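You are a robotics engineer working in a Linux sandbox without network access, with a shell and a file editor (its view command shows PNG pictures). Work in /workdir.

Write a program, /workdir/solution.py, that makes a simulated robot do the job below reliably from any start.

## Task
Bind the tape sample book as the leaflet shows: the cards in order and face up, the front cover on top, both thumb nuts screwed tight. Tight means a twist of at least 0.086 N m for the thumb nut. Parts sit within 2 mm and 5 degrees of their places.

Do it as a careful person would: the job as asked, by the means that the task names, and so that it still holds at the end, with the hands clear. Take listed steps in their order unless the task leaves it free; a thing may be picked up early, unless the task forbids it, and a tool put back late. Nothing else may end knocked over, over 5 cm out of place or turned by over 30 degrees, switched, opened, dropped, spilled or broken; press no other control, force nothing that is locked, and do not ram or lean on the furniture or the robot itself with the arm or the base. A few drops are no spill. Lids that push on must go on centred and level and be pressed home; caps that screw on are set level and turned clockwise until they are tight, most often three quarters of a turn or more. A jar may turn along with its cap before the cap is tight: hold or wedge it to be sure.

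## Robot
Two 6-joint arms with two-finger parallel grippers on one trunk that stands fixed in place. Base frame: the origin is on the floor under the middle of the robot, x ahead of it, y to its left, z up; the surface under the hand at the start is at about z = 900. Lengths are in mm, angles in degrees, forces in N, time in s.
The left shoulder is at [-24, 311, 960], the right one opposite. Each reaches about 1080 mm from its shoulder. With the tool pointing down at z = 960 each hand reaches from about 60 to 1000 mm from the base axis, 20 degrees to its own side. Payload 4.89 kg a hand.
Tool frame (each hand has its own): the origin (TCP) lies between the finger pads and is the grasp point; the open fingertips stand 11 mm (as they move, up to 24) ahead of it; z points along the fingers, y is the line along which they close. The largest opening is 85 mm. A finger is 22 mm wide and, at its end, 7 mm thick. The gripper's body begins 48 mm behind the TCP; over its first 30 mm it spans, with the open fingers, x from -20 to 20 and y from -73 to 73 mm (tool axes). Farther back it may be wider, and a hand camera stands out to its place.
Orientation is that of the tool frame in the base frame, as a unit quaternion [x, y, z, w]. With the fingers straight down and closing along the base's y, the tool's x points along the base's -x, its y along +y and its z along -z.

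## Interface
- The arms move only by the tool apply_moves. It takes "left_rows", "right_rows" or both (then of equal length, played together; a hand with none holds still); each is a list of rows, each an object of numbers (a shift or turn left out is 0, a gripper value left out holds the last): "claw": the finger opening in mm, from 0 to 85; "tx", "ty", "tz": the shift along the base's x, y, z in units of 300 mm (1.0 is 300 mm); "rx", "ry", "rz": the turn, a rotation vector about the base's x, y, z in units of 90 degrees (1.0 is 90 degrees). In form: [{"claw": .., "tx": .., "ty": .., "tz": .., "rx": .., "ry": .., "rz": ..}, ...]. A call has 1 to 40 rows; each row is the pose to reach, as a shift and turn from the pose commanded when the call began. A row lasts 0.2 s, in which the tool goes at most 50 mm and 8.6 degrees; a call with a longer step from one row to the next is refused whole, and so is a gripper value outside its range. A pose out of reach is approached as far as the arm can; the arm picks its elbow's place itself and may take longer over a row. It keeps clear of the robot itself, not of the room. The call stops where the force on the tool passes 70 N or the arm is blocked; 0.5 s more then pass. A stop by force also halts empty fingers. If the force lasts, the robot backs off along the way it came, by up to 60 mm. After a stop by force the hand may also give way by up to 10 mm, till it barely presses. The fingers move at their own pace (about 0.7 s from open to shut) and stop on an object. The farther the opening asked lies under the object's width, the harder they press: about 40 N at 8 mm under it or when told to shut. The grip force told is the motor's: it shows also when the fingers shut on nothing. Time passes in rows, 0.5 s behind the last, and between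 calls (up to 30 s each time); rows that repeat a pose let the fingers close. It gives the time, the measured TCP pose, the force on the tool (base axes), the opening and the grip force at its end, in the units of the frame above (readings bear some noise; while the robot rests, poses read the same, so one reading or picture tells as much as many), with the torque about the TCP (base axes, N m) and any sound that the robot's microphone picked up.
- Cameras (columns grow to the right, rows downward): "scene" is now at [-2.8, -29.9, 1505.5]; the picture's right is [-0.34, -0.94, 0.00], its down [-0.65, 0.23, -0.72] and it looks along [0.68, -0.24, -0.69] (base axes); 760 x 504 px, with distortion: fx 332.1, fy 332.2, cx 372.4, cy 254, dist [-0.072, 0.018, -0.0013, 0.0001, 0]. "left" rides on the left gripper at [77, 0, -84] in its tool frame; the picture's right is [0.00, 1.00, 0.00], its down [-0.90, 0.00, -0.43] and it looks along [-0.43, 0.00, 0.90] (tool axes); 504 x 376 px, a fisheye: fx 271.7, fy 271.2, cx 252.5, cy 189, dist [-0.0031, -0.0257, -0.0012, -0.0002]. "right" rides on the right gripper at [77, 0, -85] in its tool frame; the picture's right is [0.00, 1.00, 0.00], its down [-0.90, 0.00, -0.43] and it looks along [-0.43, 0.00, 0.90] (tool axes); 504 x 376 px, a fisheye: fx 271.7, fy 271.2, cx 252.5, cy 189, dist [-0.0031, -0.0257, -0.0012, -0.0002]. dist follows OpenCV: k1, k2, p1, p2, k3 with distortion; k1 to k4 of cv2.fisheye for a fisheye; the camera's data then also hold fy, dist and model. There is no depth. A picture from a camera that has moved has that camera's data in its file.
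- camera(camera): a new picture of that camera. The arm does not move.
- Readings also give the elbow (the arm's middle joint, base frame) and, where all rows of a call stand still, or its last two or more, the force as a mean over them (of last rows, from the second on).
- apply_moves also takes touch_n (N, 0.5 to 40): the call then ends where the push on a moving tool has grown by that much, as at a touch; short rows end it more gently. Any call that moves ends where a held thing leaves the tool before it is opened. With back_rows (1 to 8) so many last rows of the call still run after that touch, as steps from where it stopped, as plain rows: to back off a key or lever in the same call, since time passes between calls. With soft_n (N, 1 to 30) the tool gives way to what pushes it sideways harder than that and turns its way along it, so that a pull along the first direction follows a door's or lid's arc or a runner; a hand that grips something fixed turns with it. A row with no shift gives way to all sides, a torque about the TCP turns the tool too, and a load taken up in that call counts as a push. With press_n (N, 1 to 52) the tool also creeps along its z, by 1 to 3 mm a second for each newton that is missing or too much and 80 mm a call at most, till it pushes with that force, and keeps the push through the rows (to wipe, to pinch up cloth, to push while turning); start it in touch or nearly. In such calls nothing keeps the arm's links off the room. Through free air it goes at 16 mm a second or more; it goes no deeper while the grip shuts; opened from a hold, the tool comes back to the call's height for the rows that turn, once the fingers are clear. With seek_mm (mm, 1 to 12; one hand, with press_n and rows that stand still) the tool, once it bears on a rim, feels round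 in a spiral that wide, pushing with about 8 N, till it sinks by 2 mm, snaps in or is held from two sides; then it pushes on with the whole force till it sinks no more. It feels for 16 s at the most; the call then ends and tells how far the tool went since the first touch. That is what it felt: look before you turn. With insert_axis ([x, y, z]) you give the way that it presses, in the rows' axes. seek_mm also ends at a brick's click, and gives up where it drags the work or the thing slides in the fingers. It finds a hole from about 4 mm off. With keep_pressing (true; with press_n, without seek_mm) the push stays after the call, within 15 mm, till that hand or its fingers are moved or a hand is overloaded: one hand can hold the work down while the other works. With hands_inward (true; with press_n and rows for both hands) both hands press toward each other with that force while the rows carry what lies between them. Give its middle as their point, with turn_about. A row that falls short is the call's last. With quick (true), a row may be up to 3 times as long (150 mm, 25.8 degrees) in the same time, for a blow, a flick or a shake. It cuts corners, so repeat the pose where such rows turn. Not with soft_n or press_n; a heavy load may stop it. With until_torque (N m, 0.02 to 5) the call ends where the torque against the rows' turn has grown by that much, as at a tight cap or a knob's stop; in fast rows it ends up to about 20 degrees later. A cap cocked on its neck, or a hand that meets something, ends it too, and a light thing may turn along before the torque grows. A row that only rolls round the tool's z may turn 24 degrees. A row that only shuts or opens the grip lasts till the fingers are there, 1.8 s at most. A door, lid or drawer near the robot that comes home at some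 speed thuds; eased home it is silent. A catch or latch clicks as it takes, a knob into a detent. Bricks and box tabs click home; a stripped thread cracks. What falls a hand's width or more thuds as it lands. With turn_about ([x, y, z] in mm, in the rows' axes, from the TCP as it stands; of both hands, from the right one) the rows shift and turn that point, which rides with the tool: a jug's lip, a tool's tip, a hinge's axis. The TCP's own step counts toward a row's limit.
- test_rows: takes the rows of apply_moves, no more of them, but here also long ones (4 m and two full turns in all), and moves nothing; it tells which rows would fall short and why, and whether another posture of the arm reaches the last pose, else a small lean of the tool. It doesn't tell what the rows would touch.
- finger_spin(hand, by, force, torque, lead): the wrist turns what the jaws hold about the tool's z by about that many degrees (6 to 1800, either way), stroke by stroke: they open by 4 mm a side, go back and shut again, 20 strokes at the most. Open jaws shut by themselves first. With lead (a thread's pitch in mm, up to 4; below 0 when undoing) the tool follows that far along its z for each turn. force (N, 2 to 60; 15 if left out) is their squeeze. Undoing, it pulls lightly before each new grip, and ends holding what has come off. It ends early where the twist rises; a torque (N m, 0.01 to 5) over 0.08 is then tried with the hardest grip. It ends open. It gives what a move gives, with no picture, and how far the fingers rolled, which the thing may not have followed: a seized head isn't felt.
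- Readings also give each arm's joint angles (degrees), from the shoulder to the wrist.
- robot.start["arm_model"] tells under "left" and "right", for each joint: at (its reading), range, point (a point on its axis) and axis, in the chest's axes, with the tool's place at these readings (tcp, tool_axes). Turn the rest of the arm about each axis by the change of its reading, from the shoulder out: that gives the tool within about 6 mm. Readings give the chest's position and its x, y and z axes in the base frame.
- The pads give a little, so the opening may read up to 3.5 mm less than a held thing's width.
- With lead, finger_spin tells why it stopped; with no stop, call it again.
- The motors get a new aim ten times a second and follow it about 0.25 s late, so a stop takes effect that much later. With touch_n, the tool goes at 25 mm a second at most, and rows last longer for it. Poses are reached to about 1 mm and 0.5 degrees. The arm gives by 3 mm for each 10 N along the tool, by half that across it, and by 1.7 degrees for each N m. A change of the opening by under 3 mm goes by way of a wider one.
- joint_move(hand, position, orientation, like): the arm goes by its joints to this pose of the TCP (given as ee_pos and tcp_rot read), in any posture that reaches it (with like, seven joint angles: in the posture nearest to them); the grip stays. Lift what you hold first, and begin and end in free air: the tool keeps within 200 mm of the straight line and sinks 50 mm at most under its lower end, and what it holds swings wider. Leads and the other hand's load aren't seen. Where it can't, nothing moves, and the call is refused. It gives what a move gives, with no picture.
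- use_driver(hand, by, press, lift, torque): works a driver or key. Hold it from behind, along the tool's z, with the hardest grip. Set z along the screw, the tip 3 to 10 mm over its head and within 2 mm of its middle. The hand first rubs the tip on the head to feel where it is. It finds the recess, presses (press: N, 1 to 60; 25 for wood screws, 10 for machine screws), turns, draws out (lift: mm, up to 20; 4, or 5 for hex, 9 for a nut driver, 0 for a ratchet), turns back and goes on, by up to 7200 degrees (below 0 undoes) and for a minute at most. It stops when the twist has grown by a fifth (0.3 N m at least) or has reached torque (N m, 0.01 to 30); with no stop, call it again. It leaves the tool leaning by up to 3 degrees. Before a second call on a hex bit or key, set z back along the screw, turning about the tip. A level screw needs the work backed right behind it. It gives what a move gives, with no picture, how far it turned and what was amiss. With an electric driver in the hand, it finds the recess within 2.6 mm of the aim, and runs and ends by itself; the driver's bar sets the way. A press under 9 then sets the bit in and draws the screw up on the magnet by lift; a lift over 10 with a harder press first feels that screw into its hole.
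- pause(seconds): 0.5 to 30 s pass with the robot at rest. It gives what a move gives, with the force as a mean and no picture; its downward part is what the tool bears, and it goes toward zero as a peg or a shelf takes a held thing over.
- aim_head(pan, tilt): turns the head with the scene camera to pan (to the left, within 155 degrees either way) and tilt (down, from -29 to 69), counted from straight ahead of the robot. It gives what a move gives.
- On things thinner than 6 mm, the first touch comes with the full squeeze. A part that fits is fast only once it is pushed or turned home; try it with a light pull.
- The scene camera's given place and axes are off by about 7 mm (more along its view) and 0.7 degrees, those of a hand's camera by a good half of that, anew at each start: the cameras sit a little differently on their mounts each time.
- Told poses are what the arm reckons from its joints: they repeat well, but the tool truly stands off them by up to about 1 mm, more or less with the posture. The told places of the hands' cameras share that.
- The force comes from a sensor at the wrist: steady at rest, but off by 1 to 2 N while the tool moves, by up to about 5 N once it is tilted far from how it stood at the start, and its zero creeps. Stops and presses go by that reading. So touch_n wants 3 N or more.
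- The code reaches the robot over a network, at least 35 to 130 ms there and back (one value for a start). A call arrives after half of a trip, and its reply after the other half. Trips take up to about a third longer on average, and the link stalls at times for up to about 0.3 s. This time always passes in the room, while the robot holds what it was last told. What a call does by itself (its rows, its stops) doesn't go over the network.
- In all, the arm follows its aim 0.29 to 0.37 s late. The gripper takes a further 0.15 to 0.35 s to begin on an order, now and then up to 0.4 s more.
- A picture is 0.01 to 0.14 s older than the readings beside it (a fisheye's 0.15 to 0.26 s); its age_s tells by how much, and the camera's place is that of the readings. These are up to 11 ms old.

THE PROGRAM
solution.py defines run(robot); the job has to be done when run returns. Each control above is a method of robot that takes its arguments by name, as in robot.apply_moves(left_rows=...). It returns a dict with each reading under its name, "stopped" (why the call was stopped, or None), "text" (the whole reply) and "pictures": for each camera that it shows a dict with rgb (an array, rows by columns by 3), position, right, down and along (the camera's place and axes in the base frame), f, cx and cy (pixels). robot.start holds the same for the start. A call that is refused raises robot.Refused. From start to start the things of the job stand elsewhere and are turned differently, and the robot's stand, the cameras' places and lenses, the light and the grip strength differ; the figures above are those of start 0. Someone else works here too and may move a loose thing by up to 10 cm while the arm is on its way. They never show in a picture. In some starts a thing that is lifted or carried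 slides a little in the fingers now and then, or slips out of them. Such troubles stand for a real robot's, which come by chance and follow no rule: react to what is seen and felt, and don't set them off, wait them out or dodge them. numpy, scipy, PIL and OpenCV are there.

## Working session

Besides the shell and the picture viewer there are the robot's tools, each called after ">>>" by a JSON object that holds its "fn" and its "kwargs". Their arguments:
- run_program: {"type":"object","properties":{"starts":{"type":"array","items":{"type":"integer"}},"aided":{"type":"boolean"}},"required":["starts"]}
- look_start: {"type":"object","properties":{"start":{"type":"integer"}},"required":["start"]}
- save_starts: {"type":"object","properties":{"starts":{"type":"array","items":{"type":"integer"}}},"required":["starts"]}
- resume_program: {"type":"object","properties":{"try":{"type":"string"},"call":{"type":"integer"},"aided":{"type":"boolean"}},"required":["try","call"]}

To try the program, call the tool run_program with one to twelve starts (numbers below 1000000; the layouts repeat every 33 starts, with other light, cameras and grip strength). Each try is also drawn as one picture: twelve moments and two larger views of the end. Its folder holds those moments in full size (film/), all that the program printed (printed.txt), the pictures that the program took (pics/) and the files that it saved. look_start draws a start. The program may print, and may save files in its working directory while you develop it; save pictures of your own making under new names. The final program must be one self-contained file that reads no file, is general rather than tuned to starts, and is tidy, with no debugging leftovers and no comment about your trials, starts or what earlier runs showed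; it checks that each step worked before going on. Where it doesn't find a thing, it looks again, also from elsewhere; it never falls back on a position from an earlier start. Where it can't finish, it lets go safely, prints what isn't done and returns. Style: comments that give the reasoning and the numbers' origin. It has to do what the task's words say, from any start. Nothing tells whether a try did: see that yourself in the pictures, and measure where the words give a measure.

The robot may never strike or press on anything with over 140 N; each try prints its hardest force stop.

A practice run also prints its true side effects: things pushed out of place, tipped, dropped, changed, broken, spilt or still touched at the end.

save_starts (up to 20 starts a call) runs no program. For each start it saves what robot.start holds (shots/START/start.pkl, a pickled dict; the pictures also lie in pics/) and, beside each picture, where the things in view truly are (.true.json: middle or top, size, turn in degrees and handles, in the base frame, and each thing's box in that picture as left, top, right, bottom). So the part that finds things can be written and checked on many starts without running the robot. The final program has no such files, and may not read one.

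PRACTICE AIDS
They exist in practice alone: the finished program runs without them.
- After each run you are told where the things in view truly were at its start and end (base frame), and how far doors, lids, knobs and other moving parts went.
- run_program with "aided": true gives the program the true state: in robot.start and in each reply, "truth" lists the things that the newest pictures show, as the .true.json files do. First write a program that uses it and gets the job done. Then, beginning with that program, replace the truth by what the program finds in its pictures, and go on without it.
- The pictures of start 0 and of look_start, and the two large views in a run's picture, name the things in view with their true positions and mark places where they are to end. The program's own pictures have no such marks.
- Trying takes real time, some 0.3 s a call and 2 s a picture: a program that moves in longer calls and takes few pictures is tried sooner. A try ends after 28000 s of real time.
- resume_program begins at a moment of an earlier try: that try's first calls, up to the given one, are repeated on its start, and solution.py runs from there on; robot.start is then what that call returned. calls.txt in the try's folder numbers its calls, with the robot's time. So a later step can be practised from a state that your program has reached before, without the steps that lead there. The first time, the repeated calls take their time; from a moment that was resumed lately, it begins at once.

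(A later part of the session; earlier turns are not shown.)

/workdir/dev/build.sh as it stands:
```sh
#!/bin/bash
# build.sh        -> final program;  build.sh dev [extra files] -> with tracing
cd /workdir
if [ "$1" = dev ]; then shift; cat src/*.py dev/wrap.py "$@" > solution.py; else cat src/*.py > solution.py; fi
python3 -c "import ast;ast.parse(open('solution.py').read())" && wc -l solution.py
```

```bash
cd /workdir; cat src/50_job.py
```

```text
# --------------------------------------------------------------------------
# The job
# --------------------------------------------------------------------------
# The part of the table that the right arm can work on (x from, x to, y from, y to).
WORK_AREA = (220.0, 1020.0, -640.0, -20.0)
SURVEY_LINES = (-300.0, -190.0, -400.0)        # the y of a survey, and of those that follow if it fails
LEFT_PARK = pose((350.0, 330.0, 1180.0), DOWN)
ATTEMPTS = 9
# Where a part is tried next (mm) if it stands on a post's tip. The tips lead in from 1.5 mm off.
SEARCH = [(0.0, 0.0), (0.0, 0.0)] + [1.7 * turn("z", angle)[:2, 0] for angle in (0, 180, 60, 240, 120, 300)]
# Tight is 0.086 N m. About twice that leaves room for the sensor's 0.02 N m of noise, and is far
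# under the 2 N m or so at which a brass M5 thread strips.
TWIST = 0.18
# A nut has 4.8 mm or six turns to go. Five are made with the book lying free: only when the
# nut meets the cover would the book turn along.
FREE_TURNS = 1800.0


class Binder:
    def __init__(self, robot):
        self.robot, self.optics = robot, Optics()
        self.right, self.left = Hand(robot, "right"), Hand(robot, "left")
        self.top, self.book = "back", None      # the book's uppermost sheet, and its pose
        self.loose = {}                         # where each unbound sheet was last seen
        self.nuts = []                          # likewise for the nuts
        self.rails = np.zeros((0, 3))
        self.bumps = []                         # fingertip places at which this step met something
        self.homes = {}                         # where each sheet was first picked up
        self.held_width = 0.0                   # of the thing in the hand, ...
        self.returns = []                       # ... and the tool poses at which it can be put down
        self.turned = [0.0, 0.0]                # how far the nut on each post has been turned

    def obstacles(self, without=None):
        sheets = {**self.loose, self.top: self.book}
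        clouds = [sheet_points(name, frame) for name, frame in sheets.items() if name != without]
        if without != self.top:
            clouds += [place(at_height(self.book, z), POSTS) for z in np.arange(POST_TOP, TABLE_Z, -8.0)]
        return np.vstack([self.rails, *clouds, *self.bumps, *map(nut_points, self.nuts)])

    # ---- looking ---------------------------------------------------------
    def look(self):
        picture = self.robot.camera(camera="right")["pictures"]["right"]
        return View(picture, self.right.tool, self.right.opening, self.optics)

    def survey(self, y):
        """Four pictures along the table from 315 mm above it; each covers about 280 mm."""
        views = []
        for x, lean in ((370, 0), (520, 0), (680, 0), (820, -10)):
            self.right.travel(pose((x, y, 1130), turn("y", lean) @ DOWN), claw=85)
            views.append(self.look())
        return views

    def heights(self, name):
        """Where a sheet's top face may be: in the book, or on a rest, the table or the posts."""
        if name == self.top:
            return [LEVEL[name]]
        return [z + THICK[name] for z in (RAIL_TOP, TABLE_Z, POST_TOP - 8.0)]

    def search(self, name):
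        for y in SURVEY_LINES:
            frame = find_sheet(self.survey(y), name, WORK_AREA, self.heights(name))
            if frame is not None:
                return frame
        raise Trouble(f"the {name} sheet is nowhere to be seen face up")

    def settled(self, view, name, frame):
        """A sheet that seems about level and at a height where it can lie is taken to lie just so."""
        z = min(self.heights(name)[:2] + [LEVEL[name]], key=lambda z: abs(z - frame[2, 3]))
        if name != self.top and (tilt_of(frame) > 3.0 or abs(z - frame[2, 3]) > 3.0):
            return frame
        return levelled(Fit([view], name, levelled(frame, z), slack=(2.0, 1.0), reach=3.0).frame, z)

    def close_look(self, name, frame, grip):
        """A sheet's pose from close above frame, or None if it isn't there. The look is from over the
        grip if there is one, so that the camera errs just as it does for the sheet in the hand."""
        tools = (shifted(frame @ g.tool, z=35.0) for g in ([grip] if grip else []) + grips(name))
        tool = next((tool for tool in tools if self.right.can_be(tool, 85.0)), None)
        if tool is None:
            return None
        self.right.travel(tool, claw=85)
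        view = self.look()
        fit = Fit([view], name, frame, slack=(5.0, 4.0), reach=7.0)
        frame = fit.frame if fit.whole else find_sheet([view], name, around(frame, 50.0), self.heights(name))
        return None if frame is None else self.settled(view, name, frame)

    def sight(self, name, frame, grip=None):
        """Where a sheet is now; it was last seen at frame, but may have been moved since."""
        seen = self.close_look(name, frame, grip)
        if seen is None:
            frame = self.search(name)
            seen = self.close_look(name, frame, grip)
        return frame if seen is None else seen

    def sight_book(self, grip=None):
        self.book = self.sight(self.top, self.book, grip)

    def nut_guesses(self, views):
        """Likely places of loose nuts: not on a sheet, and not at the leaflet."""
        y_from = WORK_AREA[2] if self.right.leaflet is None else self.right.leaflet[0] + 25.0
        taken = np.vstack([self.rails, *(sheet_points(n, f) for n, f in {**self.loose, self.top: self.book}.items())])
        guesses = rough_nuts(views, (*WORK_AREA[:2], y_from, self.rails[:, 1].max() + 50.0))
        return [g for g in guesses if np.linalg.norm(taken[:, :2] - g[:2, 3], axis=1).min() > NUT_RADIUS - 2]

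    def sight_nut(self, guess, reach):
        """The nut near guess as seen from straight above, or None. The camera is 77 mm off the TCP."""
        x, y, z = guess[:3, 3]
        tools = (shifted(tips_at(x, y, max(TRAVEL_Z, z + 35.0), 85.0, yaw), *turn("z", yaw)[:2, 0] * 65.0)
                 for yaw in (0, 45, -45, 90, -90, 135, -135))
        tool = next((tool for tool in tools if self.right.can_be(tool, 85.0)), None)
        if tool is None:
            return None
        self.right.travel(tool, claw=85)
        fit = NutFit(self.look(), guess, reach)
        return fit.frame if fit.good else None

    # ---- getting ready -----------------------------------------------------
    def prepare(self):
        """Finds everything, and the camera's error. The left hand starts over the work and makes way."""
        self.left.move(at_height(LEFT_PARK, self.left.aim[2, 3]), claw=0)
        self.right.move(at_height(self.right.aim, max(self.right.aim[2, 3], 1200.0)))
        self.right.move(pose((420, -300, 1200), DOWN))
        views, sheets = [], {}
        for y in SURVEY_LINES:
            views = self.survey(y)
            self.optics.wood = wood_hue(views)
            self.right.leaflet = self.right.leaflet or find_leaflet(views, WORK_AREA)
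            for name in ORDER:
                frame = find_sheet(views, name, WORK_AREA, self.heights(name)[:2])
                if frame is not None:
                    sheets[name] = frame
            if len(sheets) == len(ORDER) and self.right.leaflet:
                break
        else:
            raise Trouble("not seen: " + (", ".join(name for name in ORDER if name not in sheets) or "the leaflet"))
        for yaw in (0, -90, 90):
            self.right.travel(pose((*sheets["back"][:2, 3], 1020), turn("z", yaw) @ DOWN))
            views.append(self.look())
        # The survey tells a rest's height from the table's, 14 mm lower, but no more than that.
        for name, frame in sheets.items():
            sheets[name] = levelled(frame, min(self.heights(name)[:2], key=lambda z: abs(z - frame[2, 3] - 3.0)))
        if calibrate(self.optics, views, sheets) > 0.6:
            raise Trouble("the pictures don't agree with each other")
        for name, frame in sheets.items():
            sheets[name] = levelled(Fit(views, name, frame, slack=(0.5, 0.3), reach=9.0).frame, frame[2, 3])
        self.book, self.loose = sheets.pop("back"), sheets
        self.rails = np.vstack([rail_points(frame) for frame in sheets.values() if frame[2, 3] > RAIL_TOP])
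        self.nuts = self.nut_guesses(views)[:2]
        return True

    # ---- handling ----------------------------------------------------------
    def close_on(self, tool, opening, width, what):
        """Goes down round a thing and grips it, 8 mm under its width for the full squeeze."""
        hand = self.right
        hand.travel(shifted(tool, z=16.0), claw=opening)
        if hand.lower(tool, step=2.5) > 2.0:
            self.bumps.append(place(hand.tool, [(0, side * (opening / 2 + 4), finger_reach(opening)) for side in (-1, 1)]))
            raise Trouble(f"a finger met something beside {what}")
        hand.set_claw(width - 8.0)
        if not self.holds(width):
            raise Trouble(f"the fingers closed to {hand.opening} mm, which isn't {what}")

    def holds(self, width):
        """The pads give, so the opening reads up to 3.5 mm less than the width."""
        return -3.5 < self.right.opening - width < 2.5

    def put_down(self):
        """Sets what the hand holds down where it came from; failing that, right where it is."""
        hand = self.right
        for tool in self.returns:
            try:
                hand.travel(shifted(tool, z=20.0), step=30.0)
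                break
            except (Trouble, self.robot.Refused):
                continue
        hand.lower(shifted(hand.aim, z=TABLE_Z - hand.tip_z()), step=2.0)

    def let_go(self):
        """Leaves both hands empty and above the work, from wherever a step broke off."""
        hand = self.right
        hand.rest()
        self.lift_left_hand()
        if self.returns and hand.opening > self.held_width - 5.0:
            self.put_down()
        self.returns = []
        if hand.tip_z() < TRAVEL_Z - 1.0:
            hand.set_claw(hand.opening + 14.0)
            hand.rise(TRAVEL_Z - hand.tip_z())

    def lift_left_hand(self):
        """Up, back along its own axis as it came, and home."""
        hand = self.left
        if hand.tool[1, 3] < LEFT_PARK[1, 3] - 50.0:
            hand.rise(20.0 + hand.tool[2, 3] - hand.aim[2, 3])
            hand.move(hand.aim @ pose((0, 0, -120.0)))
            hand.move(LEFT_PARK)

    def slide_book(self, suits):
        """Slides the book over the table to where the arms can work on it."""
        hand = self.right
        self.sight_book()
        plan = plan_slide(hand, self.book, self.obstacles(without=self.top), suits)
        if plan is None:
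            raise Trouble("the book lies out of the arms' reach")
        start, end, book = plan
        hand.travel(shifted(start, z=40.0), claw=76.0)
        if hand.lower(start, step=2.5) > 2.0:
            raise Trouble("a finger met something beside the book")
        hand.set_claw(2 * HALF_WIDTH - 4.0)
        hand.move(end, step=10.0, swing=4.0)
        hand.set_claw(76.0)
        self.book = book
        self.sight_book()

    # ---- sheets ------------------------------------------------------------
    def rake(self, name, distance):
        """Draws a card along its rest towards the robot's left, and first any card in its way."""
        hand, frame = self.right, self.loose[name]
        side = np.sign(frame[1, 1])
        for other in list(self.loose):
            x, y, _ = place(inverse(frame), self.loose[other][:3, 3])
            # 85 mm from middle to middle leave room for a finger between two cards.
            if other != name and abs(x) < 100.0 and 0.0 < side * y < distance + 80.0:
                self.rake(other, distance + 85.0 - side * y)
        plan = plan_rake(hand, frame, distance, self.obstacles(without=name))
        if plan is None:
            raise Trouble(f"the {name} sheet lies out of the arm's reach")
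        start, end = plan
        hand.travel(shifted(start, z=16.0), claw=60.0)
        if hand.lower(start, step=2.5) > 2.0:
            raise Trouble(f"a finger met something beside the {name} sheet")
        hand.move(end, step=6.0)
        self.loose[name] = shifted(frame, *(side * distance * frame[:2, 1]))

    def choose_grip(self, name):
        """The grip for taking a sheet to the book. Where there is none, moves either and returns None."""
        hand, frame, obstacles = self.right, self.loose[name], self.obstacles(without=name)
        usable = usable_grips(hand, name, frame, obstacles)
        plainest = next(usable, None)
        if plainest is None:
            for distance in range(30, 121, 10):
                moved = shifted(frame, *(np.sign(frame[1, 1]) * distance * frame[:2, 1]))
                if next(usable_grips(hand, name, moved, self.rails, spare=2.5), None):
                    return self.rake(name, distance)
            raise Trouble(f"the {name} sheet lies out of the arm's reach")
        # Rather than lean much more than it must, the hand turns the book out of its wrist's dead angle.
        fair = [plainest, *itertools.takewhile(lambda grip: grip.cost < plainest.cost + 12, usable)]
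        grip = next((grip for grip in fair if serves(hand, grip, name, self.book)), None)
        if grip is None:
            self.slide_book(lambda book: any(serves(hand, grip, name, book, spare=3.0) for grip in fair[:8]))
        return grip

    def in_hand(self, name, held, view):
        """Where the held sheet is in the tool's axes; it may have slid since held was measured."""
        fit = Fit([view], name, view.tool @ held, slack=(3.0, 3.0), reach=7.0)
        if not (fit.good and self.holds(self.held_width)):
            raise Trouble(f"the {name} sheet isn't in the hand as it should be")
        return inverse(view.tool) @ fit.frame

    def check_book(self, view):
        """With a part in the hand: is the book still where it was seen?"""
        fit = Fit([view], self.top, self.book, slack=(1.0, 0.5), reach=6.0)
        if not fit.good or hole_gap(fit.frame, self.book) > 3.5:
            raise Trouble("the book isn't where it was")

    def thread(self, name, held):
        """Brings the holes of the held sheet over the posts and lowers it onto them."""
        hand = self.right
        for offset in SEARCH:
            goal = shifted(at_height(self.book, POST_TOP + THICK[name] + 4.0), *offset)
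            for _ in range(3):
                hand.travel(goal @ inverse(held), step=15.0)
                held = self.in_hand(name, held, self.look())
                if hole_gap(hand.tool @ held, goal) < 0.8:
                    break
            # 10 mm down, the holes are 6 mm on the posts. A sheet that stands on one post tips instead.
            if hand.lower(shifted(hand.aim, z=-10.0), step=1.0, force=3.0) < 2.0:
                held = self.in_hand(name, held, self.look())
                if tilt_of(hand.tool @ held) < 3.0:
                    return
            hand.rise(POST_TOP + 8.0 - hand.tip_z())
        raise Trouble(f"the {name} sheet doesn't go onto the posts")

    def transfer(self, name, grip):
        """Takes a sheet from where it lies to the book."""
        hand, frame = self.right, self.loose[name]
        self.close_on(frame @ grip.tool, grip.opening, grip.width, f"the {name} sheet")
        held = inverse(hand.tool) @ frame
        self.returns = [place_ @ grip.tool for place_ in (self.homes.setdefault(name, frame), frame)]
        self.held_width = grip.width
        # From right above, the sheet would hide the book. So it stops 80 mm aside for a look.
        asides = (at_height(self.book @ pose((0, y, 0)), CARRY_Z) @ grip.tool for y in (-80.0, 80.0))
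        hand.travel(max(asides, key=lambda tool: (hand.can_be(tool, grip.width), tool[1, 3])), step=30.0)
        view = self.look()
        held = self.in_hand(name, held, view)
        self.check_book(view.without(sheet_points(name, hand.tool @ held)))
        self.thread(name, held)
        # The fingertips stop just over the stack, clear of its tabs; the sheet slides down the rest.
        hand.lower(shifted(hand.aim, z=LEVEL[self.top] + 1.2 - hand.tip_z()), step=2.5, force=5.0)
        self.returns = []
        hand.set_claw(grip.opening)
        self.loose[name] = at_height(self.book, LEVEL[name])

    def press_home(self, frame):
        """A sheet that hangs askew on the posts is pushed down between them."""
        hand = self.right
        tools = (tips_at(*place(frame, (0, 10, 0))[:2], LEVEL[self.top], 0.0, yaw_of(frame) + flip) for flip in (180, 0, 90))
        tool = next((tool for tool in tools if hand.can_be(tool, 0.0)), None)
        if tool is None:
            raise Trouble("the book lies out of the arm's reach")
        hand.travel(shifted(tool, z=TRAVEL_Z - LEVEL[self.top]), claw=0.0)
        hand.lower(tool, step=2.0, force=8.0)
        hand.rise(TRAVEL_Z - hand.tip_z())

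    def on_posts(self, frame):
        return hole_gap(frame, self.book) < 3.0 and frame[2, 3] < POST_TOP

    def bind(self, name):
        """Returns True once a picture shows this sheet lying flat on the book."""
        grip = None
        if not self.on_posts(self.loose[name]):
            grip = self.choose_grip(name)
            if grip is None:
                return False
            # A sheet that has fallen onto the book hides it; then the look on the way must do.
            if np.linalg.norm(self.loose[name][:2, 3] - self.book[:2, 3]) > 110.0:
                self.sight_book(grip)
            before = self.loose[name]
            self.loose[name] = self.sight(name, before, grip)
            if hole_gap(self.loose[name], before) > 8.0 or not serves(self.right, grip, name, self.book, spare=0.0):
                return False
            self.transfer(name, grip)
        frame = self.loose[name] = self.sight(name, self.loose[name], grip)
        if not self.on_posts(frame):
            return False
        if frame[2, 3] > LEVEL[name] + 3.0 or tilt_of(frame) > 3.0:
            self.press_home(frame)
            self.loose[name] = at_height(self.book, LEVEL[name])
            return False
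        self.top, self.book = name, levelled(self.loose.pop(name), LEVEL[name])
        return True

    # ---- nuts --------------------------------------------------------------
    def nut_on(self, post):
        """The nut on this post as a close look shows it, or None."""
        guess = at_height(self.book @ pose(POSTS[post]), LEVEL["front"] + 1.5)
        nut = self.sight_nut(guess, reach=3.0)
        return nut if nut is not None and np.linalg.norm(nut[:2, 3] - guess[:2, 3]) < 3.5 else None

    def nut_grip(self, nut):
        """The tool's pose for picking a nut off the table, with room for the fingers, or None."""
        self.nuts = [other for other in self.nuts if np.linalg.norm(other[:2, 3] - nut[:2, 3]) > 1.5 * NUT_RADIUS]
        obstacles = self.obstacles()
        for yaw in sorted(range(-90, 91, 15), key=abs):
            tool = tips_at(*nut[:2, 3], TABLE_Z + NUT_TIPS, 2 * NUT_RADIUS, yaw)
            if self.right.can_follow([tool, shifted(tool, z=60.0)], NUT_OPENING) and fingers_fit(tool, NUT_OPENING, obstacles):
                return tool
        return None

    def pick_nut(self):
        """Finds a loose nut and grips it. Returns its pose in the tool's axes."""
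        for y in SURVEY_LINES:
            guesses = self.nut_guesses(self.survey(y))
            self.nuts = guesses[:2]
            for guess in guesses[:3]:
                nut = self.sight_nut(guess, reach=5.0)
                tool = None if nut is None else self.nut_grip(nut)
                if tool is not None:
                    self.close_on(tool, NUT_OPENING, 2 * NUT_RADIUS, "a nut")
                    self.returns, self.held_width = [tool], 2 * NUT_RADIUS
                    return inverse(tool) @ nut
        raise Trouble("no loose nut is to be seen within reach")

    def seat_nut(self, post, held, yaw):
        """Sets the held nut on a post. On its thread it stands 3.6 mm lower than on its tip."""
        hand = self.right
        x, y, _ = place(self.book, POSTS[post])
        hand.travel(tips_at(x, y, POST_TOP + 30.0, hand.opening, yaw), step=30.0)
        view = self.look()
        self.check_book(view)
        fit = NutFit(view, hand.tool @ held, reach=4.0)
        slid = (inverse(hand.tool) @ fit.frame)[0, 3] - held[0, 3] if fit.good else 0.0
        if abs(slid) > 2.0 or not self.holds(2 * NUT_RADIUS):
            raise Trouble("the nut has slid in the fingers")
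        for dx, dy in SEARCH[1:]:
            above = tips_at(x + dx, y + dy, POST_TOP + NUT_TIPS + 3.0, 2 * NUT_RADIUS, yaw)
            hand.move(above, step=10.0)
            short = hand.lower(shifted(above, z=-10.0), step=1.0)
            if 1.5 < short < 5.2 and self.holds(2 * NUT_RADIUS):
                return
            hand.move(above)
        raise Trouble("the nut doesn't go onto the post")

    def straddle(self, nut, yaw):
        """Brings the open fingers down round a nut on its post. Returns the tool's pose."""
        hand = self.right
        tool = tips_at(*nut[:2, 3], nut[2, 3] + NUT_TIPS - 1.0, 2 * NUT_RADIUS, yaw)
        hand.travel(shifted(tool, z=18.0), claw=NUT_OPENING)
        if hand.lower(tool, step=2.5) > 2.0:
            raise Trouble("a finger met something beside the nut")
        return tool

    def start_nut(self, post):
        """Returns True once a picture shows a nut on this post that has had its free turns."""
        hand = self.right
        self.sight_book()
        nut = self.nut_on(post)
        if nut is not None and self.turned[post] >= FREE_TURNS:
            return True
        yaw, _ = next(strokes(hand, self.book, post, FREE_STROKE), (None, None))
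        if yaw is None:
            self.slide_book(lambda book: any(strokes(hand, book, post, FREE_STROKE)))
            return False
        if nut is None:
            self.turned[post] = 0.0
            self.seat_nut(post, self.pick_nut(), yaw)
            self.returns = []
        else:
            self.straddle(shifted(nut, z=1.5), yaw)
        # Counted beforehand, so that a call that breaks off can't lead to too many turns.
        self.turned[post] += FREE_TURNS / 2
        hand.spin(FREE_TURNS / 2, TWIST)
        return False

    def hold_book(self, tool):
        """Presses the left fingertips on the cover. The arm gives 1 mm for about 1.8 N; with 18 N
        the book's friction on the table alone bears well over TWIST."""
        hand = self.left
        above = shifted(tool, z=20.0)
        hand.move(above @ pose((0, 0, -120.0)), claw=0.0)
        hand.move(above, step=25.0)
        hand.move(shifted(tool, z=7.0), step=8.0)
        free = hand.force[2]
        if not 1.5 < hand.lower(shifted(tool, z=-5.0), step=1.0) < 9.0:
            raise Trouble("the left hand doesn't feel the cover where it should be")
        hand.press(10.0)
        if hand.force[2] - free < 10.0:
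            raise Trouble("the left hand doesn't bear on the cover")

    def measure_twist(self):
        """Grips the nut hard and turns it on by single degrees until the wrist reads TWIST. Returns the reading."""
        hand = self.right
        hand.rest()
        zero, tool = hand.moment[2], hand.aim
        hand.set_claw(0.0)
        for degrees in range(1, 8):
            hand.play([tool @ lying(0, 0, 0, degrees)] * 2)
            if hand.moment[2] - zero > TWIST:
                break
        hand.rest()
        twist = hand.moment[2] - zero if self.holds(2 * NUT_RADIUS) else 0.0
        hand.set_claw(NUT_OPENING)
        return twist

    def tighten(self, post):
        """Returns True once the nut on this post has been measured to be tight."""
        hand = self.right
        self.sight_book()
        plan = plan_hold(hand, self.left, self.book, post)
        if plan is None:
            self.slide_book(lambda book: plan_hold(hand, self.left, book, post, spare=2.5) is not None)
            return False
        hold, yaw = plan
        nut = self.nut_on(post)
        if nut is None:
            raise Trouble("the nut isn't on its post")
        tool = self.straddle(nut, yaw)
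        self.hold_book(hold)
        # One short stroke a call keeps the camera out of the left hand's way.
        for _ in range(8):
            stopped = hand.spin(HELD_STROKE, TWIST)
            hand.move(tool, claw=NUT_OPENING, swing=20.0)
            if stopped:
                break
        twist = self.measure_twist()
        self.let_go()
        print(f"Nut {post + 1} bears a twist of {twist:.2f} N m.")
        return twist > 0.75 * TWIST

    # ---- the whole ---------------------------------------------------------
    def persist(self, step, *arguments):
        """Repeats a step, from a fresh look each time, until it has seen its own success."""
        self.bumps, upset = [], False
        for _ in range(ATTEMPTS):
            try:
                if upset:
                    self.let_go()
                upset = False
                if step(*arguments):
                    return True
            except (Trouble, self.robot.Refused) as trouble:
                print(f"Trouble: {trouble}")
                upset = True
        return False

    def withdraw(self):
        self.let_go()
        self.right.move(at_height(self.right.aim, max(self.right.aim[2, 3], 1080.0)))


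def run(robot):
    job = Binder(robot)
    steps = [("find the parts", job.prepare)]
    steps += [(f"put on the {name} sheet", job.bind, name) for name in ORDER[1:]]
    steps += [(f"screw on nut {post + 1}", job.start_nut, post) for post in (0, 1)]
    steps += [(f"tighten nut {post + 1}", job.tighten, post) for post in (0, 1)]
    try:
        while steps and job.persist(*steps[0][1:]):
            steps.pop(0)
        job.withdraw()
    except (Trouble, robot.Refused) as trouble:
        print(f"The hands could not be cleared: {trouble}")
    print("Not done: " + ", ".join(step[0] for step in steps) if steps else "The book is bound and both nuts are tight.")
```

```bash
cd /workdir; sed -i 's/hand.move(tool, claw=NUT_OPENING, swing=20.0)/hand.move(tool, claw=NUT_OPENING)/' src/50_job.py; dev/build.sh dev
```

```text
1516 solution.py
```

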